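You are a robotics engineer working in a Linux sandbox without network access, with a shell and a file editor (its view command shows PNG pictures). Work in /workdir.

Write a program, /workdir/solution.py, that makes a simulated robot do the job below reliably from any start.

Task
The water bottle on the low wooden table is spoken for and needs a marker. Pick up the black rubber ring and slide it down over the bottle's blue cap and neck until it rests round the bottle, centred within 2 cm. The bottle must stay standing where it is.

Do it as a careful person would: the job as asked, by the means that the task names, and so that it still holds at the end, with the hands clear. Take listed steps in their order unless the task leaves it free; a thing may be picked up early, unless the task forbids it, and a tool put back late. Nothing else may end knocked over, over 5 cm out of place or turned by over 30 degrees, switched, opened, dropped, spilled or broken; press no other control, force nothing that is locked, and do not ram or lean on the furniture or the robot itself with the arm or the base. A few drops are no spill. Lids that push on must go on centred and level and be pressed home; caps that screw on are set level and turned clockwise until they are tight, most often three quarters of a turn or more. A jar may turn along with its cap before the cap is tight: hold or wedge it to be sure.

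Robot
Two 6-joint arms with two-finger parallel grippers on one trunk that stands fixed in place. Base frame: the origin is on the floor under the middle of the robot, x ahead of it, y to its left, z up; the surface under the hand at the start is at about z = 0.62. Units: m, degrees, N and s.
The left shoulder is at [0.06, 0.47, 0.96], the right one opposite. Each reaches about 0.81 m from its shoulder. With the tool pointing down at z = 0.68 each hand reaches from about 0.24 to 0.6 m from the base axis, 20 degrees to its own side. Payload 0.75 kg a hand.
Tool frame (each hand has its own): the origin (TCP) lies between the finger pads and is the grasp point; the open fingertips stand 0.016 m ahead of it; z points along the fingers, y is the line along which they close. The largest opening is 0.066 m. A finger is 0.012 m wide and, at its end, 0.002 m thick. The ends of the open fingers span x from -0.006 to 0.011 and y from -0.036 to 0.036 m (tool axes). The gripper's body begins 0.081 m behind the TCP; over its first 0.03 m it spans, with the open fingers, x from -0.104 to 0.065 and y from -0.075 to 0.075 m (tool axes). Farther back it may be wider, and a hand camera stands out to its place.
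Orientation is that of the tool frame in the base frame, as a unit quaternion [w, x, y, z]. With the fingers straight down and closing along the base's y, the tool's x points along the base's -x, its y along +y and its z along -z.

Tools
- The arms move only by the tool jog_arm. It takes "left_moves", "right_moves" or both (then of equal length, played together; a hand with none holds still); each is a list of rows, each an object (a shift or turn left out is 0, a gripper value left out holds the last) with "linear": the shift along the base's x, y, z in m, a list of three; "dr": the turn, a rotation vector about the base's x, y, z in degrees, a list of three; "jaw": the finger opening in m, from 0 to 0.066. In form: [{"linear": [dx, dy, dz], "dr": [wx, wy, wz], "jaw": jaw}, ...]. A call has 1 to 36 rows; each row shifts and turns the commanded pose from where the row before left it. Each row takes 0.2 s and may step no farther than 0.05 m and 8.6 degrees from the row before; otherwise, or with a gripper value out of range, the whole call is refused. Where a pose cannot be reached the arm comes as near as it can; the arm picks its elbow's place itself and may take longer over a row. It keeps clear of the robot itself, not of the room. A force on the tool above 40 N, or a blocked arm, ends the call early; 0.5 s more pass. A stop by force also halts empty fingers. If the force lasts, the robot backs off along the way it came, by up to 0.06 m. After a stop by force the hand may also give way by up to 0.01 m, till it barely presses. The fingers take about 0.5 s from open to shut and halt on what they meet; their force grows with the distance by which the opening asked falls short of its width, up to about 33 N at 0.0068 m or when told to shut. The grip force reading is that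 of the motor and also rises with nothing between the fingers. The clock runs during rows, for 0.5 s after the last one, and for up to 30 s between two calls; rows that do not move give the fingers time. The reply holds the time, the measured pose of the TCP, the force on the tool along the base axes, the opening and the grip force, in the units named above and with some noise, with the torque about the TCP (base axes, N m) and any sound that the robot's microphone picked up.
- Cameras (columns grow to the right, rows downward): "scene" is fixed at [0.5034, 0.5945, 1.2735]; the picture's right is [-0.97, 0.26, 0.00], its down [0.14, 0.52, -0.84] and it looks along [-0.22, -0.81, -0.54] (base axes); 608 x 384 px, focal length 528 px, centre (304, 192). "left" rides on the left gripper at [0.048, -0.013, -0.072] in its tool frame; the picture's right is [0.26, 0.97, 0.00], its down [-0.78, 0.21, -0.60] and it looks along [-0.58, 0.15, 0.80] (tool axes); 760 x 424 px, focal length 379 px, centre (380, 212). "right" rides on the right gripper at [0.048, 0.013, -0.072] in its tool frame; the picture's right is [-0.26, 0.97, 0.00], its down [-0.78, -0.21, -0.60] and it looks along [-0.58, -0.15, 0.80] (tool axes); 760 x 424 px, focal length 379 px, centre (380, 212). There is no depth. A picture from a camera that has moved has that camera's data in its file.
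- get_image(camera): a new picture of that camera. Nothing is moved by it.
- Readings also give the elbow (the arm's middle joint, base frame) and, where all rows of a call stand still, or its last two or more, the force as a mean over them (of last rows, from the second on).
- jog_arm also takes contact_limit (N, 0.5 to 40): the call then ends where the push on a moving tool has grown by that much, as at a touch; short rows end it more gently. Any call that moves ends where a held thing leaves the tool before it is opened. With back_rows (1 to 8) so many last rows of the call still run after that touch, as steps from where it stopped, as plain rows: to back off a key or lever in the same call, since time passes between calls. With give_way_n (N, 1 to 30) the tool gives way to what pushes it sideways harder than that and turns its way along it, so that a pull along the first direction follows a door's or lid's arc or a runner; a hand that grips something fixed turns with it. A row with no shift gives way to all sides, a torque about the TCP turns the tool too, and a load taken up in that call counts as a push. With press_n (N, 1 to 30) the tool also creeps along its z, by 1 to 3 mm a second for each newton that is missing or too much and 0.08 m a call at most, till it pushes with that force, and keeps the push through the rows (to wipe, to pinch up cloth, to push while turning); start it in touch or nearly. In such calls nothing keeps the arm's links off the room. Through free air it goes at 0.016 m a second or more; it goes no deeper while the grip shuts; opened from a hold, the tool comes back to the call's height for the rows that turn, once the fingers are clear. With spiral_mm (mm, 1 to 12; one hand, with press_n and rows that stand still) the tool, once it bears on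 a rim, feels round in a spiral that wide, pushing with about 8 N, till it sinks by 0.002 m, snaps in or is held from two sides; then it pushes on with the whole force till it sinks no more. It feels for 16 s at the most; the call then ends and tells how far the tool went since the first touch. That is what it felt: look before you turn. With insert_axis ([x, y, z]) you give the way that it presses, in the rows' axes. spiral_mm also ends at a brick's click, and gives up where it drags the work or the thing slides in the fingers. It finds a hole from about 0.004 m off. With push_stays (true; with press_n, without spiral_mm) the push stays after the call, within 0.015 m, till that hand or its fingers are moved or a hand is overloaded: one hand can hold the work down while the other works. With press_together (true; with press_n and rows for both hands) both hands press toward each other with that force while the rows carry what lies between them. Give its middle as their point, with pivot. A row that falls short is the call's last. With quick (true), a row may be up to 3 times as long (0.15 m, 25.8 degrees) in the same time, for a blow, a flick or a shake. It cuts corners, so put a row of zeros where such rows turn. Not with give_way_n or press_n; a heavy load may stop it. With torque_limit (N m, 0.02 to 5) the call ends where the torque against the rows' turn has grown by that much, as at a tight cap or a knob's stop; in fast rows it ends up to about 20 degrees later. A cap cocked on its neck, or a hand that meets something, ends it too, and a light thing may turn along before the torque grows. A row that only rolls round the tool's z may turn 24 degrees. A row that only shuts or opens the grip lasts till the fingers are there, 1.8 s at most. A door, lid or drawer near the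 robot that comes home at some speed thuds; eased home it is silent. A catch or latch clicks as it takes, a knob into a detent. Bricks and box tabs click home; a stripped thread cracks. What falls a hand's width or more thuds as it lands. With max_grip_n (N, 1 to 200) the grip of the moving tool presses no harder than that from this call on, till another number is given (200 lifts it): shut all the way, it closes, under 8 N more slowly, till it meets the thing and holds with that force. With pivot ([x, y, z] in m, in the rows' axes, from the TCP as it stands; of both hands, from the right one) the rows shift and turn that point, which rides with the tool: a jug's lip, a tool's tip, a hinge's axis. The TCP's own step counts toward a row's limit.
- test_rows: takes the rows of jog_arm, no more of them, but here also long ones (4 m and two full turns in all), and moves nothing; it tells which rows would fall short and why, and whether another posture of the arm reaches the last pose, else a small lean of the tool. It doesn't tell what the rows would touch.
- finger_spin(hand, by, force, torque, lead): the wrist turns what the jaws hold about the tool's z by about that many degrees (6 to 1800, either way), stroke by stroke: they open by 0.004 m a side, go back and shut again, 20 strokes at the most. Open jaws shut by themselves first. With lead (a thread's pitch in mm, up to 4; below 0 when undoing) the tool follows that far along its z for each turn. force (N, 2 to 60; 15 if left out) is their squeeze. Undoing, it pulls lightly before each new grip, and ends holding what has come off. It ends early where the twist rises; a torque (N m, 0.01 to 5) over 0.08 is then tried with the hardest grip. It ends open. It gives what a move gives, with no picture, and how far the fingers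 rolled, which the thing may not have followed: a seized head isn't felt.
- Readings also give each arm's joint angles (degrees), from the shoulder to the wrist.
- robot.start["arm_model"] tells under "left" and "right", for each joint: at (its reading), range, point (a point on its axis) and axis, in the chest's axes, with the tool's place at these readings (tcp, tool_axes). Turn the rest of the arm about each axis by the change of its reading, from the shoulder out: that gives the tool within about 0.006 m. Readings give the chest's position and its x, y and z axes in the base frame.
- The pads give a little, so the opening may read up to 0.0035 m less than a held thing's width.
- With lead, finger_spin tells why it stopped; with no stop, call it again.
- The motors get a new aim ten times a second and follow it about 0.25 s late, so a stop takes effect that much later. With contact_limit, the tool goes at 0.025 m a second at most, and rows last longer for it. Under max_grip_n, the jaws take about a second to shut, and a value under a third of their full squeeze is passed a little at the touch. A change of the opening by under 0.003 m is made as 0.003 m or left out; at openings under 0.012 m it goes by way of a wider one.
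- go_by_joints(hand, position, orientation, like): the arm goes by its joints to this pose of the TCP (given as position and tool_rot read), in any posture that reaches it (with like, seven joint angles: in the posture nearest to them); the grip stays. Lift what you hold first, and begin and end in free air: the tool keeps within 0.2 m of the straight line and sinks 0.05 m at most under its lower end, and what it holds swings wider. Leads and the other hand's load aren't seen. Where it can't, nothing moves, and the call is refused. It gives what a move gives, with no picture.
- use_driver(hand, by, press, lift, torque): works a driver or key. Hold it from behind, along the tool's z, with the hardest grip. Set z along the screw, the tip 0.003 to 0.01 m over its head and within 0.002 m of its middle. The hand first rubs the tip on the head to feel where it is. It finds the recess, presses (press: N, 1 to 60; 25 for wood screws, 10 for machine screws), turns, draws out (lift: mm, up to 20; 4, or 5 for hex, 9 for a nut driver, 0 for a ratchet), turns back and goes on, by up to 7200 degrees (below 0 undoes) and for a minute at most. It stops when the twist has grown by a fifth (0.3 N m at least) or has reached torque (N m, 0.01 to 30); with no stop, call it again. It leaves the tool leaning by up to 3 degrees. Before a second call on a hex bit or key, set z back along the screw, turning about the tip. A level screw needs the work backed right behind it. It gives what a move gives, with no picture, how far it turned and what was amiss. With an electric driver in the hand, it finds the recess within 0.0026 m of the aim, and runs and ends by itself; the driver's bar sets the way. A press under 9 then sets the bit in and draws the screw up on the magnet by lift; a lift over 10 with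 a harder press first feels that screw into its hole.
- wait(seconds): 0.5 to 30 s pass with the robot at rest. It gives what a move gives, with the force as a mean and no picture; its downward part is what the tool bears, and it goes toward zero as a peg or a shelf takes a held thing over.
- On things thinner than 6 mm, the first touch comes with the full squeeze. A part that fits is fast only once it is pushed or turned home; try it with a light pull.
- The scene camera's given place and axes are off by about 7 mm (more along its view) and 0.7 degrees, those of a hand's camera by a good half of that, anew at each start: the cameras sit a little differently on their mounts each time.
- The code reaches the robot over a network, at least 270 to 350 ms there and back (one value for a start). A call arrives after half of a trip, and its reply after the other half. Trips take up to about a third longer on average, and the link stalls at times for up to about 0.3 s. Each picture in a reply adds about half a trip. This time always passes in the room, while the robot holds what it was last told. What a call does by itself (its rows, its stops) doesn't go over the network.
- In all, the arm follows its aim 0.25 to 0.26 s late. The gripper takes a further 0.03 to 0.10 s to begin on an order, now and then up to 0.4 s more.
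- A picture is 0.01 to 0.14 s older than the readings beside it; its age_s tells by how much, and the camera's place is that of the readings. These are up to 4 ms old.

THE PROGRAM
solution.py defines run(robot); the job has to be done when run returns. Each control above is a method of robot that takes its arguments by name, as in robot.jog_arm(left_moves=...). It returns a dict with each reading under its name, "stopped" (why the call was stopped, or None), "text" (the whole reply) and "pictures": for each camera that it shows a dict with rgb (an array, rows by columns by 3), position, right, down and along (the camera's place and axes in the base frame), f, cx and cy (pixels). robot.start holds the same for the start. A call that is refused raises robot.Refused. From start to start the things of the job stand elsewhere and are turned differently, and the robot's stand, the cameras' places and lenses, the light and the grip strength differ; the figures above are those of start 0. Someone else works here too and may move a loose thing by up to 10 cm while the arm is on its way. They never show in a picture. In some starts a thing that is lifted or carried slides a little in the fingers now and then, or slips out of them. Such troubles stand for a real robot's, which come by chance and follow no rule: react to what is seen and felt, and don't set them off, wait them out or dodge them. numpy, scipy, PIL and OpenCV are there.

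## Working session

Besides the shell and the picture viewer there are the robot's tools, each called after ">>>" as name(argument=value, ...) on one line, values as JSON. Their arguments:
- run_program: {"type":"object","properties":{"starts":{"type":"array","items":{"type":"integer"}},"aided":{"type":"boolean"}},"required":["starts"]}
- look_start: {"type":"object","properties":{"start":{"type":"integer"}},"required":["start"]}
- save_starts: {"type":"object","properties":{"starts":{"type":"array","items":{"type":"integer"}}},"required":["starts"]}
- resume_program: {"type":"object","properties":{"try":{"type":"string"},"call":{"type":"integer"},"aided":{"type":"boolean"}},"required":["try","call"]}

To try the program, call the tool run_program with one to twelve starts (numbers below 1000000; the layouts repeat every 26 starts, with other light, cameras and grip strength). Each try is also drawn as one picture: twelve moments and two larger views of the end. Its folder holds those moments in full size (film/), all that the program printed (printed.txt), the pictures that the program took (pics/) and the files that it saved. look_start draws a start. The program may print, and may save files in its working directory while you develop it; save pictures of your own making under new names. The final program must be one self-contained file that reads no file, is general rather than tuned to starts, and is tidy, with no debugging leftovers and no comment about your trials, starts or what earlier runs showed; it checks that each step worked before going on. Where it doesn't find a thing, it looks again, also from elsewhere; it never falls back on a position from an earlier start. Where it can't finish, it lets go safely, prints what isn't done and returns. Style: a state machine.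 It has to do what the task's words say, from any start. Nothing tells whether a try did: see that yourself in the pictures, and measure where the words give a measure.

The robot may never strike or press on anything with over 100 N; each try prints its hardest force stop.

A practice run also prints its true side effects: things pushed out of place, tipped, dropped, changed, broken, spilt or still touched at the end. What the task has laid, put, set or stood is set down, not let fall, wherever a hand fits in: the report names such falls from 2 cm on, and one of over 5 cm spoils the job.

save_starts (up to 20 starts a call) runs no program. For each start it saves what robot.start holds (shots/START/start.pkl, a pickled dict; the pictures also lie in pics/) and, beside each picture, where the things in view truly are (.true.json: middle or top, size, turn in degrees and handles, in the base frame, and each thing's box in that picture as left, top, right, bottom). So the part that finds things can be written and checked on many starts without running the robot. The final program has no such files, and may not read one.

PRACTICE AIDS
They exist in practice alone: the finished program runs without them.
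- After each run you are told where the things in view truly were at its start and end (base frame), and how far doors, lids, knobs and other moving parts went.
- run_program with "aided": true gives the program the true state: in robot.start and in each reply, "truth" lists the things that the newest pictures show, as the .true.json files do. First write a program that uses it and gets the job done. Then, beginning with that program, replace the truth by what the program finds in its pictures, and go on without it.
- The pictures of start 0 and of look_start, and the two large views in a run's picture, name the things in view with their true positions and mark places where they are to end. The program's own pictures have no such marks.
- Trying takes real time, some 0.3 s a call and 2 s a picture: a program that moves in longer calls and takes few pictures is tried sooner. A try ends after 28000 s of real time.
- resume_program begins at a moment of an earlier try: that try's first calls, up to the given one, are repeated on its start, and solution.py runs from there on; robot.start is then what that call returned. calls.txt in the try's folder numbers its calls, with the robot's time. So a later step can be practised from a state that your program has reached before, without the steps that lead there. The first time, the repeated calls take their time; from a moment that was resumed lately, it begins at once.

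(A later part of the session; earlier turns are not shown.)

```bash
cd /workdir; cat src/c_plan* src/d_arm*
```

```text
# ------------------------------------------------------------------ kinematics and planning

class Linkage:
    """An arm's kinematics. Joints: pan, shoulder, elbow (0 is straight), roll, pitch, twist."""

    FLANGE = np.array([[0.0, 0.0, 1.0], [0.0, 1.0, 0.0], [-1.0, 0.0, 0.0]])
    READINGS = [0, 1, 3, 4, 5, 6]
    LEAST_BEND = 18.0
    LEAST_MARGINS = np.array([3.0, 2.5, 8.0, 5.0, 3.0, 5.0])
    WANTED_MARGINS = np.array([12.0, 6.0, 30.0, 15.0, 12.0, 15.0])

    def __init__(self, start, side):
        model = start["arm_model"][side]
        points = np.array(model["point"])
        shoulder, elbow, wrist = points[1], points[3], points[5]
        self.shoulder = shoulder + start["chest position"]
        self.upper = np.linalg.norm(elbow - shoulder)
        self.fore = np.linalg.norm(wrist - elbow)
        self.hand = np.linalg.norm(model["tcp"] - wrist)
        self.outward = 1 if side == "left" else -1
        self.signs = np.array([-1, 1, 1, -1, 1, -1]) if side == "left" else np.ones(6)
        self.sag = np.eye(3)  # from the hand as read to the true hand, for an arm that points ahead
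        now = self.joints(model["tcp"] + np.array(start["chest position"]), np.transpose(model["tool_axes"]))
        crank = now[1] - model["at"][1]
        self.zero = np.array([0, crank, -crank, 0, 0, 0])
        limits = np.array(model["range"])[self.READINGS] + self.zero[:, None]
        self.low = np.maximum(limits[:, 0] + 0.1, [-120, -60, self.LEAST_BEND, -120, 11, -170])
        self.high = np.minimum(limits[:, 1] - 0.1, [120, 120, 150, 120, 122, 170])

    def from_readings(self, angles):
        return np.array(angles)[self.READINGS] * self.signs + self.zero

    def bearing(self, point):
        """The heading from the shoulder to a point."""
        return np.degrees(np.arctan2(point[..., 1] - self.shoulder[1], point[..., 0] - self.shoulder[0]))

    def sag_at(self, tcp):
        """The rotation from the hand as read to the true hand."""
        bearing = self.bearing(tcp)
        return turn("z", bearing) @ self.sag @ turn("z", -bearing)

    def pose_as_read(self, q):
        forearm = turn("z", q[0]) @ turn("y", q[1] + q[2] - 90)
        axes = forearm @ turn("x", q[3]) @ turn("y", q[4]) @ turn("x", q[5]) @ self.FLANGE
        return self.elbow(q) + self.fore * forearm[:, 0] + self.hand * axes[:, 2], axes

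    def pose(self, q):
        """Position and true axes of the tool."""
        tcp, axes = self.pose_as_read(q)
        return tcp, self.sag_at(tcp) @ axes

    def elbow(self, q):
        pan, lean = np.radians(q[..., 0]), np.radians(q[..., 1])
        way = np.stack([np.cos(pan) * np.sin(lean), np.sin(pan) * np.sin(lean), np.cos(lean)], -1)
        return self.shoulder + self.upper * way

    def joints(self, tcp, axes):
        """Joint angles for one or many tool poses. Toward a pose that is out of reach, the arm points."""
        axes = np.swapaxes(self.sag_at(tcp), -1, -2) @ axes
        x, y, z = np.moveaxis(tcp - self.hand * axes[..., 2] - self.shoulder, -1, 0)
        cosine = (x * x + y * y + z * z - self.upper ** 2 - self.fore ** 2) / (2 * self.upper * self.fore)
        bend = np.arccos(np.clip(cosine, -1, np.cos(np.radians(self.LEAST_BEND))))
        lean = np.arctan2(np.hypot(x, y), z) - np.arctan2(
            self.fore * np.sin(bend), self.upper + self.fore * np.cos(bend))
        pan, lean, bend = np.degrees([np.arctan2(y, x), lean, bend])
        m = turn("y", 90 - lean - bend) @ turn("z", -pan) @ axes @ self.FLANGE.T
        wrist = np.degrees([np.arctan2(m[..., 1, 0], -m[..., 2, 0]), np.arccos(np.clip(m[..., 0, 0], -1, 1)),
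                            np.arctan2(m[..., 0, 1], m[..., 0, 2])])
        return np.stack([pan, lean, bend, *wrist], -1)

    def ease(self, q):
        """1 or more where all joints are well within their ranges, 0 where one of them only just is."""
        margins = np.minimum(q - self.low, self.high - q)
        return ((margins - self.LEAST_MARGINS) / (self.WANTED_MARGINS - self.LEAST_MARGINS)).min(-1)

    def reaches(self, tips, axes):
        """A little more lenient than the planner, so that a plan is not dropped for a trifle."""
        return self.ease(self.joints(tips - axes @ TIP, axes)) > -0.15


# Balls that cover the left hand (tool x, y, z, radius), the forearm (share of its length, radius)
# and the bottle (depth under the cap's rim, radius).
HAND_BALLS = np.array(
    [(0.055, -0.015, -0.080, 0.015), (-0.080, 0, -0.108, 0.034), (-0.045, 0, -0.120, 0.025),
     (0, 0, -0.085, 0.033), (0, 0, -0.120, 0.038), (0, 0, -0.160, 0.043), (0, 0, -0.200, 0.040)]
    + [(x, side * y, z, r) for side in (-1, 1) for x, y, z, r in
       [(0, 0.030, -0.005, 0.016), (0.014, 0.045, -0.045, 0.020), (-0.014, 0.045, -0.045, 0.020),
        (0, 0.032, -0.085, 0.030), (0.008, 0.062, -0.085, 0.022), (-0.008, 0.062, -0.085, 0.022)]])
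FOREARM_BALLS = np.array([(0.12, 0.036), (0.25, 0.036), (0.38, 0.036), (0.52, 0.030), (0.68, 0.026)])
BOTTLE_BALLS = np.array([(0.010, 0.018), (0.030, 0.018), (0.050, 0.021), (0.070, 0.026), (0.090, 0.030),
                         (0.115, 0.031), (0.140, 0.031), (0.165, 0.031), (0.190, 0.031), (0.215, 0.031)])
PLATE_FRONT, PLATE_Z = 0.18, (0.78, 0.84)  # the robot's mounting plate

TILTS = np.arange(-40.0, 41.0, 2.5)
SWINGS = np.arange(-150.0, 151.0, 15.0)  # headings of the tool, counted from the arm's bearing
STANDOFFS = np.array([0.0, 0.05, 0.10])  # how far from the bottle the way down begins
RELAY_COST = 4.5
IMPOSSIBLE = 1000.0

Approach = namedtuple("Approach", "cost yaw tilt top")
Plan = namedtuple("Plan", "cost side pick spot put")


def pose_margins(linkage, tips, axes, cap):
    """For many poses: the joints' ease and the arm's distances from the bottle and from the plate."""
    tcp = tips - axes @ TIP
    q = linkage.joints(tcp, axes)
    wrist = (tcp - linkage.hand * axes[..., 2])[..., None, :]
    hand = tcp[..., None, :] + (HAND_BALLS[:, :3] * [1, linkage.outward, 1]) @ np.swapaxes(axes, -1, -2)
    balls = np.concatenate([hand, wrist + FOREARM_BALLS[:, :1] * (linkage.elbow(q)[..., None, :] - wrist)], -2)
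    radii = np.r_[HAND_BALLS[:, 3], FOREARM_BALLS[:, 1]]
    x, y, z = np.moveaxis(balls, -1, 0)
    aside = (x - cap[0]) ** 2 + (y - cap[1]) ** 2
    bottle = np.min([np.sqrt(aside + (z - CAP_Z + depth) ** 2) - r for depth, r in BOTTLE_BALLS], 0)
    plate = np.hypot(np.maximum(x - PLATE_FRONT, 0), z - np.clip(z, *PLATE_Z))
    return linkage.ease(q), (bottle - radii).min(-1), (plate - radii).min(-1)


def shortfall(value, least, wanted):
    """A cost that is 0 from the wanted value on, 1 at the least value and forbidding below that."""
    return np.clip((wanted - value) / (wanted - least), 0, None) ** 2 + IMPOSSIBLE * (value < least)


def table_approaches(linkage, spot, cap, swings=SWINGS, tilts=TILTS):
    """For each tilt, the best way down to a spot on the table."""
    yaws = linkage.bearing(spot) + swings
    axes = attitude(*np.meshgrid(yaws, tilts))[:, :, None, None]
    hover = spot + axes @ HOVER
    top = hover + STANDOFFS[:, None, None] * unit((spot - cap) * LEVEL)
    top[..., 2] = TRAVEL_Z
    low = spot + np.array([[0.0], [0.5]]) * (hover - spot)
    high = hover + np.linspace(0, 1, 6)[:, None] * (top - hover)
    joint, bottle, plate = (np.minimum(a.min(-1), b.min(-1)) for a, b in zip(
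        pose_margins(linkage, low, axes, cap), pose_margins(linkage, high, axes, cap)))
    cost = (3 * shortfall(joint, 0.0, 1.0) + 14 * shortfall(bottle, 0.0, 0.05) + 3 * shortfall(plate, 0.02, 0.05)
            + (tilts[:, None, None] / 25) ** 2 + (tilts[:, None, None] / 32) ** 8
            + (swings[:, None] / 100) ** 2 + 4 * STANDOFFS)
    best = [np.unravel_index(c.argmin(), c.shape) for c in cost]
    return [Approach(cost[i, j, k], yaws[j], tilts[i], top[i, j, k, 0]) for i, (j, k) in enumerate(best)]


def cap_approaches(linkage, cap, tilts=TILTS):
    """For each tilt, the best heading with which to come down on the cap."""
    yaws = linkage.bearing(cap) + SWINGS
    axes = attitude(*np.meshgrid(yaws, tilts))[:, :, None]
    ends = cap + axes @ HOVER * np.array([[1.0], [0.0], [0.0]]) + axes[..., 0] * np.array([[0.0], [0.02], [-0.01]])
    ends[..., 2] = TRAVEL_Z, CAP_Z, CAP_Z
    joint, _, plate = (m.min(-1) for m in pose_margins(linkage, ends, axes, cap))
    cost = (5 * shortfall(joint, 0.0, 1.0) + 3 * shortfall(plate, 0.02, 0.05)
            + (np.maximum(tilts, 0)[:, None] / 12) ** 2 + (SWINGS / 100) ** 2)
    return [Approach(cost[i, j], yaws[j], tilts[i], ends[i, j, 0]) for i, j in enumerate(cost.argmin(1))]


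def best_pair(picks, puts):
    """The ring stays level only if it is put down with the tilt that it was picked up with."""
    return min(((a.cost + b.cost, a, b) for a, b in zip(picks, puts)), key=lambda option: option[0])


def make_plan(linkages, ring, cap, free_spots):
    """The easiest next move: to the cap, or first to a free spot from which the cap is easier. Or None."""
    picks = {side: table_approaches(linkage, ring, cap) for side, linkage in linkages.items()}
    puts = {side: cap_approaches(linkage, cap) for side, linkage in linkages.items()}
    plans = []
    for side in linkages:
        cost, pick, put = best_pair(picks[side], puts[side])
        plans.append(Plan(cost, side, pick, None, put))
    easiest_pick = min(pick.cost for side in linkages for pick in picks[side])
    if min(plan.cost for plan in plans) > easiest_pick + RELAY_COST:
        for spot in sorted(free_spots, key=lambda spot: np.linalg.norm(spot - ring))[::1 + len(free_spots) // 60]:
            ways = {side: table_approaches(linkage, spot, cap, SWINGS[8:13:2]) for side, linkage in linkages.items()}
            onward = min(best_pair(ways[side], puts[side])[0] for side in linkages)
            for side in linkages:
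                cost, pick, put = best_pair(picks[side], ways[side])
                cost += onward - min(put.cost / 2, 1) + RELAY_COST + np.linalg.norm(spot - ring)
                plans.append(Plan(cost, side, pick, spot, put))
    plan = min(plans, key=lambda plan: plan.cost)
    return plan if plan.cost < IMPOSSIBLE else None


# ------------------------------------------------------------------ moving an arm

class Setback(Exception):
    """A step did not work; the job goes back and tries again."""


class Arm:
    """An arm with its hand camera.

    Friction lets each joint stick anywhere within a band around its aim. So a joint that is to turn
    is aimed past the edge of that band, and one that is to rest is aimed at its middle.
    """

    BANDS = np.array([0.15, 1.05, 0.25, 0.15, 0.2, 0.05])  # half their widths
    LEAST_TURNS = np.array([0.025, 0.03, 0.06, 0.15, 0.15, 0.3])
    STILL = {"linear": [0.0, 0.0, 0.0]}

    def __init__(self, robot, side):
        self.robot, self.side = robot, side
        self.linkage = Linkage(robot.start, side)
        self.read(robot.start)
        self.aim, self.way = self.q, np.zeros(6)
        self.jaw = self.opening  # as last asked for
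        view = View(robot.start["pictures"][side])
        self.camera = self.in_tool(view.origin)
        self.tips, self.tips_quality = TIP, 0.0  # tool axes, as the hand camera sees them
        self.learn_tips(view)

    def read(self, reply):
        """Take the joint angles, refined by the finer reading of the position."""
        q = self.linkage.from_readings(reply[self.side + "_joint angles"])
        slopes = self.slopes(q, np.zeros(3))
        miss = reply[self.side + "_position"] - self.linkage.pose(q)[0]
        self.q = q + slopes.T @ np.linalg.solve(slopes @ slopes.T + 1e-6 * np.eye(3), miss)
        self.opening = reply[self.side + "_opening"]

    def slopes(self, q, point):
        """How far a point of the tool moves for a degree of each joint."""
        places = [tcp + axes @ point for tcp, axes in map(self.linkage.pose, q + 0.01 * np.eye(7, 6))]
        return (np.array(places[:6]) - places[6]).T / 0.01

    @property
    def axes(self):
        return self.linkage.pose(self.q)[1]

    def place(self, point):
        """Where a point that is given in the tool's axes is."""
        tcp, axes = self.linkage.pose(self.q)
        return tcp + axes @ point

    def in_tool(self, place):
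        tcp, axes = self.linkage.pose(self.q)
        return (place - tcp) @ axes

    def look(self):
        view = View(self.robot.get_image(camera=self.side)["pictures"][self.side])
        tcp = self.linkage.pose(self.q)[0]
        view.turn_about(tcp, self.linkage.sag_at(tcp))
        return view

    def learn_tips(self, view):
        """Measure the open fingertips, and keep the result if no picture has shown them more clearly."""
        tips = locate_fingertips(view, self.place(TIP), self.axes, self.opening)
        if tips.quality > self.tips_quality:
            self.tips, self.tips_quality = self.in_tool(view.base(tips.centre)), tips.quality

    def learn_sag(self, view, upright):
        """Correct the hand's attitude, and the view, by a direction in the picture that is truly upright."""
        tcp = self.linkage.pose(self.q)[0]
        if angle_between(view.axes @ upright, UP) < 10:
            change, bearing = align(view.axes @ upright, UP), self.linkage.bearing(tcp)
            self.linkage.sag = turn("z", -bearing) @ change @ turn("z", bearing) @ self.linkage.sag
            view.turn_about(tcp, change)

    def jog(self, rows):
        for first in range(0, len(rows), 36):
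            reply = self.robot.jog_arm(**{self.side + "_moves": rows[first:first + 36]})
            self.read(reply)
            if reply["stopped"]:
                self.aim, self.way = self.q, np.zeros(6)
                raise Setback(f"the {self.side} arm was stopped: {reply['stopped']}")

    def set_jaw(self, opening):
        self.jaw = opening
        self.jog([{"jaw": opening}] + [self.STILL] * 4)

    def follow(self, path, row_length):
        """Lead the joints along a list of angles, allowing for how far their load now holds them off."""
        load = self.aim - self.way * self.BANDS - self.q
        goal, rows, self.way = self.q, [], np.zeros(6)
        for q in np.clip(path, self.linkage.low, self.linkage.high):
            turns = np.abs(q - goal) > self.LEAST_TURNS
            self.way, goal = np.where(turns, np.sign(q - goal), self.way), np.where(turns, q, goal)
            aim = np.clip(goal + load + self.way * self.BANDS, self.linkage.low, self.linkage.high)
            (tcp, axes), (next_tcp, next_axes) = map(self.linkage.pose_as_read, (self.aim, aim))
            shift, twist = next_tcp - tcp, rotation_vector(axes, next_axes)
            parts = 1 + int(max(np.linalg.norm(shift) / row_length, np.linalg.norm(twist) / 8))
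            rows += [{"linear": (shift / parts).tolist(), "dr": (twist / parts).tolist()}] * parts
            self.aim = aim
        self.jog(rows + [self.STILL])
        if np.linalg.norm(self.linkage.pose(goal)[0] - self.linkage.pose(self.q)[0]) > 0.04:
            self.aim, self.way = self.q, np.zeros(6)
            raise Setback(f"the {self.side} arm fell short")

    def move(self, point, goal, axes, step=0.03):
        """Take a point of the tool to a goal in a straight line, while the tool turns to the given axes."""
        start, start_axes = self.place(point), self.axes
        end = self.linkage.joints(goal - axes @ point, axes)
        swing = (end[0] - end[5]) - (self.q[0] - self.q[5])
        rest = rotation_vector(turn("z", swing) @ start_axes, axes)
        count = 2 + int(1.5 * max(np.linalg.norm(goal - start) / step, (abs(swing) + np.linalg.norm(rest)) / 7))
        shares = 0.5 - 0.5 * np.cos(np.linspace(0, np.pi, count + 1)[1:, None])
        all_axes = (Rotation.from_rotvec(shares * rest, degrees=True).as_matrix()
                    @ turn("z", shares[:, 0] * swing) @ start_axes)
        self.follow(self.linkage.joints(start + shares * (goal - start) - all_axes @ point, all_axes), 1.2 * step)

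    def nudge(self, point, goal, gain=0.7, slack=0.0):
        """A short move with the wrist at rest. The shoulder sets the height; it won't turn back for a trifle.

        Nor does it turn if the point is too high by less than the slack.
        """
        slopes, miss = self.slopes(self.q, point)[:, :3], goal - self.place(point)
        turns = gain * np.linalg.solve(slopes, miss)
        rise = miss[2] - slopes[2, 2] * turns[2]
        turns[1] = 0 if -slack < rise < 0.003 else rise / slopes[2, 1]
        self.follow([self.q + np.r_[turns, 0, 0, 0]], 0.008)

    def step(self, point, goal, axes):
        """Move or nudge, as the distance asks."""
        if np.linalg.norm(goal - self.place(point)) > 0.011:
            self.move(point, goal, axes, step=0.015)
        else:
            self.nudge(point, goal)

    def shoulder_line(self, point):
        """The way that the shoulder alone raises a point of the tool, for each unit of height."""
        slope = self.slopes(self.q, point)[:, 1]
        return slope / slope[2]

    def park(self):
        """Stand high up at the arm's own side, out of the other arm's way and of the scene camera's view."""
        goal = np.array([0.33, 0.84 * self.linkage.outward, 0.97])
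        if np.linalg.norm(self.place(TIP) - goal) > 0.03:
            self.move(TIP, goal, attitude(self.linkage.bearing(goal), 0), step=0.04)
```

```bash
cd /workdir; cat src/e_job*; cat dev/dbg.py; cat dev/lg.sh
```

```text
# ------------------------------------------------------------------ the job

def grasp_point(tilt):
    """Where the ring's middle belongs in the grip, from the middle of the fingertips' ends, in tool axes."""
    lower_corner = np.array([np.sign(tilt) * TIP_HALF_WIDTH, 0.0, 0.0])
    inward = lower_corner[0] * max(1 - abs(tilt) / 35, 0)
    return lower_corner + np.array([inward, 0.0, RING_HALF - TIP_CLEARANCE]) @ attitude(0, tilt)


class Job:
    """Each state is a method that returns the next state. A Setback in any of them leads to recover."""

    MOST_SETBACKS = 12
    MOST_PICKS = 10
    MOST_SKEW = 18  # of the ring in the grip
    EASY_COST = 14  # of a plan
    LOOKOUTS = [(0.27, 0.03, 10), (0.27, 0.19, -20), (0.31, 0.27, 0), (0.27, 0.43, -10)]  # x, outward y, tilt

    def __init__(self, robot):
        self.robot = robot
        self.arms = {side: Arm(robot, side) for side in ("left", "right")}
        self.arm = self.arms["left"]
        self.ring_in_scene = self.cap_in_scene = None  # as the scene camera last saw them
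        self.offset = np.zeros(3)  # from the scene camera's places to where the hand has to go
        self.ring = self.cap = None  # where the hand has to go for them
        self.free_spots = []
        self.lookouts = []  # those not yet tried
        self.plan = None
        self.low_at = None  # spot and approach, while the hand is down at the table
        self.lying = None  # the ring's middle on the table, as the hand camera sees it
        self.held = None  # the ring in the grip, in the camera's axes
        self.held_at = self.held_normal = None  # its middle and its axis, in the tool's axes
        self.seat = None  # where its middle comes to rest on the cap, while the hand is there
        self.setbacks = self.picks = self.seatings = 0

    def run(self):
        state = self.survey
        while state is not None:
            try:
                state = state()
            except (Setback, self.robot.Refused) as setback:
                self.note(setback)
                state = self.recover
                if self.setbacks > self.MOST_SETBACKS + 5:
                    print("Not done: the ring is not on the bottle, and the arm cannot get clear.")
                    return

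    def note(self, setback):
        print(f"Setback: {setback}.")
        self.setbacks += 1

    # -- states

    def survey(self):
        """Find ring and cap with the scene camera, with the arms out of its way if need be."""
        view = self.scene()
        if find_ring(view) is None or find_cap(view) is None:
            for arm in self.arms.values():
                arm.park()
            view = self.scene()
        ring, cap = self.ring_in_scene, self.cap_in_scene = find_ring(view), find_cap(view)
        self.ring = None if ring is None else ring + self.offset
        self.cap = None if cap is None else cap + self.offset * LEVEL
        self.free_spots = [] if ring is None else [spot + self.offset for spot in find_free_spots(view, ring)]
        self.lookouts = [(arm, *lookout) for arm in self.arms.values() for lookout in self.LOOKOUTS]
        return self.choose

    def search(self):
        """From the next lookout, look for what the scene camera does not show: ring, cap or free table."""
        self.arm, x, y, tilt = self.lookouts.pop(0)
        arm, place = self.arm, np.array([x, y * self.arm.linkage.outward, 1.05])
        self.park_others()
        arm.set_jaw(JAW_WIDE)
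        arm.move(TIP, place, attitude(arm.linkage.bearing(place), tilt), step=0.04)
        view = arm.look()
        self.ring = find_ring(view) if self.ring is None else self.ring
        self.cap = find_cap(view) if self.cap is None else self.cap
        if self.ring is not None:
            self.free_spots += find_free_spots(view, self.ring)
        return self.choose

    def choose(self):
        """Choose the arm and its attitudes. While there is no easy way, look further."""
        if self.setbacks > self.MOST_SETBACKS or self.picks >= self.MOST_PICKS:
            return self.give_up
        found = self.ring is not None and self.cap is not None
        linkages = {side: arm.linkage for side, arm in self.arms.items()}
        self.plan = make_plan(linkages, self.ring, self.cap, self.free_spots) if found else None
        if self.lookouts and (self.plan is None or self.plan.cost > self.EASY_COST):
            return self.search
        if self.plan is None:
            print("No arm can take the ring to the cap without touching the bottle." if found else
                  f"The {'ring' if self.ring is None else 'bottle'} is nowhere to be seen on the table.")
            return self.give_up
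        self.arm = self.arms[self.plan.side]
        return self.approach

    def approach(self):
        """Bring the open hand over the ring, and measure fingertips and ring from there."""
        arm, pick = self.arm, self.plan.pick
        self.park_others()
        arm.set_jaw(JAW_OPEN)
        self.go_down(self.ring, pick)
        if arm.tips_quality < 0.85:
            arm.learn_tips(arm.look())
        if arm.tips_quality < 0.6:
            raise Setback("the fingertips are not clear in any picture")
        self.measure_lying_ring(self.ring, 0.15)
        axes = attitude(pick.yaw, pick.tilt)
        surprise = self.lying - axes @ (arm.tips + grasp_point(pick.tilt) - TIP) - self.ring
        self.ring = self.ring + surprise
        if np.linalg.norm(surprise) < 0.035:
            if self.ring_in_scene is not None:
                self.correct_places(surprise)
            if arm.linkage.reaches(self.ring, axes) and (self.plan.spot is not None or self.plan_put()):
                self.low_at = self.ring, pick
                return self.close_in
        self.note("the plan does not suit the place where the ring truly lies")
        self.go_up()
        return self.choose

    def close_in(self):
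        """Step by step, bring the fingertips down on either side of the ring."""
        arm, pick = self.arm, self.plan.pick
        axes, point = attitude(pick.yaw, pick.tilt), arm.tips + grasp_point(pick.tilt)
        way_up = axes @ HOVER / (axes @ HOVER)[2]
        last_steps = 0
        for _ in range(16):
            miss = arm.place(point) - self.lying
            gap, aside = miss[2], np.linalg.norm((miss - max(miss[2], 0) * way_up)[:2])
            if (gap < 0.0006 and aside < 0.0013) or (last_steps >= 3 and gap < 0.0012 and aside < 0.0022):
                return self.grip
            if last_steps >= 6:
                break
            next_gap = max(0.42 * gap - 0.001, 0.009 if aside > 0.004 + 0.2 * gap else 0.0)
            last_steps += next_gap == 0
            arm.step(point, self.lying + next_gap * way_up, axes)
            self.measure_lying_ring(self.lying, 0.012)
        raise Setback("the fingers did not get round the ring")

    def grip(self):
        """Close the fingers. The ring still lies on the table, so its height tells how it is squashed."""
        arm = self.arm
        self.picks += 1
        arm.set_jaw(JAW_HOLD)
        view = arm.look()
        between = np.append(arm.place(arm.tips + grasp_point(self.plan.pick.tilt))[:2], self.lying[2])
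        start = Fit(view.local(between), view.axes.T @ UP, (1 - arm.opening / RING_WIDTH, 0.0))
        ring = fit_ring(view, start, self.closing_line(view), (12, 6, 3, 2), RING_SQUEEZED)
        if ring.quality < 0.4 or np.linalg.norm(ring.centre - start.centre) > 0.004:
            raise Setback("the ring is not between the fingertips")
        self.hold(view, ring)
        return self.lift

    def lift(self):
        """Raise the ring to travelling height, and see how it is held."""
        self.go_up()
        self.measure_held_ring(self.arm.look())
        if self.plan.spot is not None:
            return self.set_down
        skew = angle_between(attitude(0, self.plan.pick.tilt) @ self.held_normal, UP)
        if self.setbacks > self.MOST_SETBACKS or skew > self.MOST_SKEW:
            return self.choose_spot
        return self.carry

    def choose_spot(self):
        """Choose where to lay down a ring that cannot go on as planned."""
        self.watch_scene()
        spots, tilt = [self.ring] + self.free_spots, np.array([self.plan.pick.tilt])
        wanted = spots[0] if self.plan.spot is None else self.plan.spot
        puts = [table_approaches(self.arm.linkage, spot, self.cap, tilts=tilt)[0] for spot in spots]
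        best = np.argmin([put.cost + 10 * np.linalg.norm(spot - wanted) for spot, put in zip(spots, puts)])
        self.plan = self.plan._replace(spot=spots[best], put=puts[best])
        return self.set_down

    def set_down(self):
        """Lay the ring on the table, to take it anew from there. The fingers stay just clear of the table."""
        arm, put, spot = self.arm, self.plan.put, np.append(self.plan.spot[:2], self.ring[2])
        self.go_down(spot, put)
        for gap in (0.025, 0.010, 0.004, 0.003):
            if arm.place(TIP)[2] > spot[2] + gap + 0.001:
                arm.step(TIP, spot + gap * UP, attitude(put.yaw, put.tilt))
        self.held = None
        arm.set_jaw(JAW_OPEN)
        self.go_up()
        return self.survey

    def carry(self):
        """Take the ring over the bottle and find the cap in the hand's picture."""
        arm = self.arm
        self.watch_scene()
        if not self.plan_put():
            return self.choose_spot
        for shift in 0.06 * np.array([(0, 0, 0), (1, 0, 0), (0, 1, 0), (-1, 0, 0), (0, -1, 0)]):
            put = self.plan.put
            arm.move(arm.tips, put.top + shift, attitude(put.yaw, put.tilt))
            view = arm.look()
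            self.measure_held_ring(view)
            for place in (self.cap + shift, find_cap(view)):
                if place is not None and self.measure_seat(view, place + (self.lying[2] - RING_Z) * UP, 0.04):
                    surprise = (self.seat - self.cap) * LEVEL
                    self.cap = self.cap + surprise
                    if np.linalg.norm(surprise) > 0.035:
                        raise Setback("the bottle is not where it was")
                    return self.lower if self.plan_put() else self.choose_spot
        raise Setback("the cap is not in the hand's picture")

    def lower(self):
        """Step by step, bring the ring level and close over the cap, keeping the cap in sight."""
        arm, put = self.arm, self.plan.put
        axes = attitude(put.yaw, put.tilt)
        for gap, aside in ((0.04, 0.042), (0.022, 0.036)):
            level = align(arm.axes @ self.held_normal, UP) @ arm.axes
            if arm.linkage.reaches(self.seat, level):
                axes = level
            if not self.sight_cap(gap, aside, axes, 0.02):
                raise Setback("the cap is not where it was")
        return self.sight

    def sight(self):
        """Measure the cap from either side of the seat, so that the errors of the way there cancel."""
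        arm, axes, looks = self.arm, self.arm.axes, []
        for aside in (-0.018, 0.018):
            if self.sight_cap(0.011, aside, axes, 0.006):
                looks.append((arm.place(self.held_at), self.seat))
        if not looks:
            raise Setback("the cap is not where it was")
        if len(looks) == 2:
            (first, first_seat), (second, second_seat) = looks
            way = (second - first) * LEVEL
            self.seat = first_seat + (second_seat - first_seat) * ((self.seat - first) @ way / (way @ way))
        return self.centre

    def centre(self):
        """Bring the ring just over the seat, on the line along which the shoulder alone will lower it."""
        arm = self.arm
        for attempt in range(16):
            way_up, miss = arm.shoulder_line(self.held_at), arm.place(self.held_at) - self.seat
            gap, aside = miss[2], np.linalg.norm(miss - miss[2] * way_up)
            if 0.0015 < gap < 0.008 and aside < 0.0002 + 0.00003 * attempt:
                return self.seat_ring
            next_gap = np.clip(gap if aside > 0.003 else 0.55 * gap, 0.005, 0.012)
            arm.nudge(self.held_at, self.seat + next_gap * way_up, slack=0.0025)
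        raise Setback("the ring did not get over the middle of the cap")

    def seat_ring(self):
        """By the shoulder alone, take the ring down onto the cap. If it strays, lift it and aim anew."""
        arm = self.arm
        self.seatings += 1
        for _ in range(6):
            if arm.place(self.held_at)[2] > self.seat[2] + 0.0017:
                arm.nudge(self.held_at, self.seat + 0.001 * UP, gain=0)
        view = arm.look()
        if not shows_cap(view, self.seat - SEAT_HEIGHT * UP, self.hidden(view)):
            raise Setback("the cap is not under the ring")
        ring = fit_ring(view, self.held, self.closing_line(view), (6, 3, 2), RING_HELD)
        slid = ring.quality < 0.2 or view.pixel_distance(ring.centre, self.held.centre) > 3
        miss = arm.place(self.held_at) - self.seat
        if not slid and miss[2] < 0.0025 and np.linalg.norm(miss[:2]) < 0.0003 + 0.00015 * self.seatings:
            return self.release
        if self.seatings % 6 == 0:
            raise Setback("the ring does not come to rest on the cap")
        arm.nudge(self.held_at, self.seat + 0.012 * UP, gain=0)
        return self.sight

    def release(self):
        """Open the fingers by degrees, so that the ring does not spring off centre."""
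        self.held = None
        while self.arm.opening < JAW_FREE and self.arm.jaw < JAW_OPEN:
            self.arm.set_jaw(max(self.arm.jaw, self.arm.opening) + JAW_STEP)
        self.arm.set_jaw(JAW_OPEN)
        return self.verify

    def verify(self):
        """With the fingers clear of it, see that the ring stays on the cap."""
        arm, seat = self.arm, self.seat
        self.seat = None
        arm.move(arm.tips, np.append(seat[:2], max(seat[2] + 0.02, arm.place(arm.tips)[2])), arm.axes, step=0.01)
        self.robot.wait(seconds=1.0)
        view = arm.look()
        ring = locate_seated_ring(view, seat, self.closing_line(view))
        miss = view.base(ring.centre) - seat
        if ring.quality < 0.35 or np.linalg.norm(miss) > 0.02:
            raise Setback("the ring is not on the cap")
        print(f"The ring rests on the cap, {1000 * np.linalg.norm(miss[:2]):.0f} mm off the bottle's axis and "
              f"{angle_between(view.axes @ ring.normal, UP):.0f} degrees off level. Its hole is narrower than "
              "the cap, so it has not gone down the neck.")
        return self.withdraw

    def withdraw(self):
        """Take the hand away, and see that the ring has not come down meanwhile."""
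        self.go_up()
        self.arm.park()
        if find_ring(self.scene()) is not None:
            raise Setback("the ring lies on the table again")

    def recover(self):
        """Go on with the ring if the hand still has it; else get clear and look for it anew."""
        if self.held is not None:
            self.measure_held_ring(self.arm.look())
            if self.plan.spot is None:
                return self.lift
            self.go_up()
            return self.choose_spot
        if self.seat is not None:
            return self.release
        if self.low_at is not None and self.arm.place(TIP)[2] < self.low_at[0][2] + 0.015:
            self.arm.set_jaw(JAW_OPEN)
        self.go_up()
        return self.survey

    def give_up(self):
        print("Not done: the ring is not on the bottle.")
        self.arm.park()

    # -- planning and moving

    def correct_places(self, error):
        """The error of the ring's place in the scene is that of all places there."""
        self.offset, self.cap = self.offset + error, self.cap + error * LEVEL
        self.free_spots = [spot + error for spot in self.free_spots]
        if self.plan.spot is not None:
            self.plan = self.plan._replace(spot=self.plan.spot + error)

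    def plan_put(self):
        """Choose the heading for the cap, if the arm reaches it with the ring level."""
        put = cap_approaches(self.arm.linkage, self.cap, np.array([self.plan.pick.tilt]))[0]
        self.plan = self.plan._replace(put=put)
        return put.cost < IMPOSSIBLE

    def sight_cap(self, gap, aside, axes, within):
        """Hold the ring over the cap, but aside from the camera's line of sight to it, and measure the seat."""
        arm, rim = self.arm, self.seat - SEAT_HEIGHT * UP
        to_camera = axes @ (arm.camera - self.held_at)
        place = rim + aside * unit(np.cross(axes[:, 1], UP)) + to_camera * (gap + SEAT_HEIGHT) / to_camera[2]
        for _ in range(3):
            if np.linalg.norm(arm.place(self.held_at) - place) > 0.003:
                arm.move(self.held_at, place, axes, step=0.012)
        view = arm.look()
        self.measure_held_ring(view)
        return self.measure_seat(view, rim, within)

    def park_others(self):
        for arm in self.arms.values():
            if arm is not self.arm:
                arm.park()

    def go_down(self, spot, approach):
        """Go over a spot and down to the hovering place, with an eye on the scene."""
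        axes = attitude(approach.yaw, approach.tilt)
        hover = spot + axes @ HOVER
        for share in (0.0, 0.45, 1.0):
            self.arm.move(TIP, approach.top + share * (hover - approach.top), axes)
            self.low_at = spot, approach
            if self.watch_scene():
                raise Setback("the ring or the bottle has moved")

    def go_up(self):
        """Rise to travelling height, from the table by the way that keeps farthest from the bottle."""
        arm = self.arm
        if self.low_at is not None and arm.place(TIP)[2] < TRAVEL_Z - 0.02:
            spot, approach = self.low_at
            swing = np.array([approach.yaw - arm.linkage.bearing(spot)])
            self.watch_scene()
            top = table_approaches(arm.linkage, spot, self.cap, swing, np.array([approach.tilt]))[0].top
            axes = attitude(approach.yaw, approach.tilt)
            hover = spot + axes @ HOVER
            if arm.place(TIP)[2] < hover[2] - 0.015:
                arm.move(TIP, hover, axes, step=0.015)
            arm.move(TIP, top, axes)
        if arm.place(TIP)[2] < TRAVEL_Z - 0.012:
            arm.move(TIP, np.append(arm.place(TIP)[:2], TRAVEL_Z), arm.axes, step=0.015)
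        self.low_at = self.seat = None

    # -- seeing

    def scene(self):
        return View(self.robot.get_image(camera="scene")["pictures"]["scene"])

    def watch_scene(self):
        """Whether the scene camera shows that ring or bottle has moved. The bottle's new place is noted."""
        def moved(now, before):
            return now is not None and before is not None and np.linalg.norm(now - before) > 0.015

        view = self.scene()
        cap = find_cap(view)
        if moved(cap, self.cap_in_scene):
            self.cap_in_scene, self.cap = cap, cap + self.offset * LEVEL
            return True
        return self.held is None and moved(find_ring(view), self.ring_in_scene)

    def closing_line(self, view):
        return view.axes.T @ self.arm.axes[:, 1]

    def hidden(self, view):
        arm = self.arm
        return hidden_pixels(view, self.held, view.local(arm.place(arm.tips)), view.axes.T @ arm.axes, arm.opening)

    def hold(self, view, ring):
        """Note how the ring sits in the grip."""
        self.held, self.held_at = ring, self.arm.in_tool(view.base(ring.centre))
        self.held_normal = self.arm.axes.T @ view.axes @ ring.normal

    def measure_lying_ring(self, expected, within):
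        """The ring's middle, from the hand's picture. The ring also shows which way is up."""
        view = self.arm.look()
        for place in (expected, find_ring(view, least_score=0.35)):
            if place is not None:
                start = Fit(view.local(place), view.axes.T @ UP)
                ring = fit_ring(view, start, self.closing_line(view), (14, 8, 4, 2), RING_LYING)
                if ring.quality > 0.5 and np.linalg.norm(view.base(ring.centre) - expected) < within:
                    self.arm.learn_sag(view, ring.normal)
                    self.lying = view.base(ring.centre)
                    return
        raise Setback("the ring is not where it was")

    def measure_held_ring(self, view):
        """Follow the ring in the fingers. Unless it has slid, it is as far from the camera as before."""
        before, y_axis = self.held, self.closing_line(view)
        ring = fit_ring(view, before, y_axis, (6, 3, 2), RING_HELD)
        fits = [ring] if view.pixel_distance(ring.centre, before.centre) < 2 else []
        if not fits or ring.quality < 0.6:
            turns = Rotation.from_rotvec(np.outer([0, -20, 20, -45, 45], y_axis), degrees=True)
            fits += [fit_ring(view, before._replace(normal=normal), y_axis, (20, 12, 6, 3, 2), RING_SLID)
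                     for normal in turns.apply(before.normal)]
        ring = max(fits, key=lambda fit: fit.quality)
        if ring.quality < 0.3 or np.linalg.norm(ring.centre - before.centre) > 0.012:
            self.held = None
            raise Setback("the ring has left the fingers")
        self.hold(view, ring)

    def measure_seat(self, view, expected, within):
        """Measure the seat, if enough of the cap's rim shows. From afar, the cap also shows which way is up."""
        from_afar = within > 0.01
        stiffness = CAP_FAR if from_afar else CAP_NEAR
        cap = locate_cap(view, expected, within, self.closing_line(view), self.hidden(view), stiffness)
        if cap.quality < 0.2 or np.abs(view.base(cap.centre) - expected).max() > 1.2 * within:
            return False
        if from_afar:
            self.arm.learn_sag(view, cap.normal)
        self.seat = view.base(cap.centre) + SEAT_HEIGHT * UP
        return True


def run(robot):
    Job(robot).run()


# ---- development wrapper
np.set_printoptions(precision=2, suppress=True, linewidth=220)
_log = open('log.txt', 'w'); _print = print
def print(*a, **k):
    _print(*a, file=_log, flush=True)
    t = ' '.join(map(str, a))
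    if not t.startswith((' ', '==')) or 'RELEASE' in t or 'SEATED' in t or 'plan' in t[:8]: _print(t[:170] if 'plan' not in t[:8] else t[:0] + '   plan ' + _short(a[-1]))
def _short(p): return 'None' if p is None else f'{p.side} c{p.cost:.1f} yaw {p.pick.yaw:.0f} tilt {p.pick.tilt} spot {p.spot}'
class _Spy:
    def __init__(s, r): s._r = r; s.last = dict(r.start); s.n = 0
    def __getattr__(s, k):
        a = getattr(s._r, k)
        if k in ('jog_arm', 'get_image', 'wait'):
            def f(**kw):
                r = a(**kw); s.n += 1; s.last.update(r); return r
            return f
        return a
def _tr():
    o = ''
    for t in SPY.last.get('truth', []):
        if 'ring' in t['name']: o += f" ring{t['centre']} t{t['tilt']}"
        if 'bottle' in t['name']: o += f" bot{t['centre'][:2]} t{t['tilt']}"
    return o
def _wrap(cls, name, after=None, before=None):
    f = getattr(cls, name) if cls else globals()[name]
    def g(*a, **k):
        if before: before(*a, **k)
        r = f(*a, **k)
        if after: after(r, *a, **k)
        return r
    g.__name__ = name
    setattr(cls, name, g) if cls else globals().__setitem__(name, g)
for _n in 'survey search choose approach close_in grip lift set_down carry lower release verify withdraw recover give_up choose_spot seat_ring sight centre'.split():
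    if hasattr(Job, _n): _wrap(Job, _n, before=lambda *a, _n=_n, **k: print(f'== {_n} #{SPY.n} t={SPY.last["clock"]}', _tr()))
def _fol(r, s, path, *a):
    q = path[-1]; e = s.linkage.pose(s.q)[0] - s.linkage.pose(q)[0]
    print(f'   mv #{SPY.n} {s.side[0]} n{len(path)} to', s.place(TIP) * 1000, 'err', e * 1000, 'dq', s.q - q, 'load', s.aim - s.q - s.way * s.BANDS, 'F', SPY.last[s.side + '_ft_force'], f'e{s.linkage.ease(s.q):.2f} op {s.opening*1000:.1f}')
_wrap(Arm, 'follow', _fol)
def _fit(tag):
    def f(r, view, *a, **k):
      if not _inside[0]: print(f'   {tag} #{SPY.n}', r.centre * 1000, 'base', view.base(r.centre) * 1000, 'n', np.degrees(view.axes @ r.normal)[:2], f'sh {r.shape[0]:.3f} sl {np.degrees(r.shape[-1]):.1f} q {r.quality:.2f}', _tr())
    return f
_wrap(None, 'fit_ring', _fit('ring')); _wrap(None, 'locate_fingertips', _fit('tips'))
_lc, _fc, _inside = locate_cap, fit_cap, [False]
def locate_cap(view, *a, **k):
    _inside[0] = True; r = _lc(view, *a, **k); _inside[0] = False; _fit('CAP')(r, view); return r
def fit_cap(view, *a, **k):
    r = _fc(view, *a, **k)
    if not _inside[0]: _fit('cap')(r, view)
    return r
_wrap(None, 'make_plan', lambda r, L, ring, cap, *a, **k: print('   plan', ring * 1000, cap * 1000, r))
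_wrap(Arm, 'learn_sag', lambda r, s, *a: print('      sag', Rotation.from_matrix(s.linkage.sag).as_rotvec(degrees=True)))
_wrap(Arm, 'set_jaw', lambda r, s, *o: print('   jaw', o, s.opening, SPY.last[s.side + '_grasp_force'], _tr()))
def _sr(r, view, seat, *a): print('   SEATED', (view.base(r.centre) - seat) * 1000, 'in tool', (view.base(r.centre) - seat) @ JOB.arm.axes * 1000, 'normal', np.degrees(view.axes @ r.normal @ attitude(JOB.plan.put.yaw, 0))[:2], f'q {r.quality:.2f}', _tr())
_ls = locate_seated_ring
def locate_seated_ring(*a):
    _inside[0] = True; r = _ls(*a); _inside[0] = False; _sr(r, *a); return r
_wrap(Job, 'sight', lambda r, s: print('   sighted', s.seat * 1000))
def _st(s, point, goal, *a, **k): print('   step', (goal - s.place(point)) * 1000)
_wrap(Arm, 'step', before=_st)
_wrap(Job, 'approach', lambda r, s: print('   offset', s.offset * 1000))
_wrap(Job, 'release', before=lambda s: print('   RELEASE miss', (s.arm.place(s.held_at) - s.seat) * 1000, 'seatings', s.seatings, 'q', s.arm.q))
import pickle
def _save(s):
    d = {k: v for k, v in vars(s).items() if k not in ('robot', 'arms', 'arm', 'lookouts')}
    d['plan'] = [tuple(x) if isinstance(x, tuple) else x for x in s.plan]; d['held'] = tuple(s.held)
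    d['_arm'] = {k: v for k, v in vars(s.arm).items() if k not in ('robot', 'linkage')}; d['_link'] = vars(s.arm.linkage)
    pickle.dump(d, open(f'state_{SPY.n}.pkl', 'wb'))
_wrap(Job, 'release', before=lambda s: s.held is not None and _save(s))
def restore(robot, blob):
    global SPY, JOB
    SPY = _Spy(robot); d = pickle.loads(blob); JOB = j = Job.__new__(Job)
    j.arm = a = Arm.__new__(Arm); vars(a).update(d.pop('_arm')); a.linkage = Linkage.__new__(Linkage); vars(a.linkage).update(d.pop('_link'))
    vars(j).update(d); j.robot = a.robot = SPY; j.arms = {a.side: a}; j.held = Fit(*j.held)
    j.plan = Plan(*[Approach(*x) if isinstance(x, tuple) else x for x in j.plan]); SPY.last.setdefault('clock', 0)
    return j
def run(robot):
    global SPY, JOB
    SPY = _Spy(robot)
    JOB = Job(SPY); JOB.run()
    print('end', SPY.n, SPY.last['clock'], _tr())
#!/bin/sh
# lg.sh run from-pattern lines
grep -v "^      sag" /workdir/runs/$1/log.txt | grep -m${4:-1} -A ${3:-30} "$2" | sed -e 's/\[ */[/g; s/  */ /g; s/ bot\[.*//' | cut -c1-${W:-170}
```

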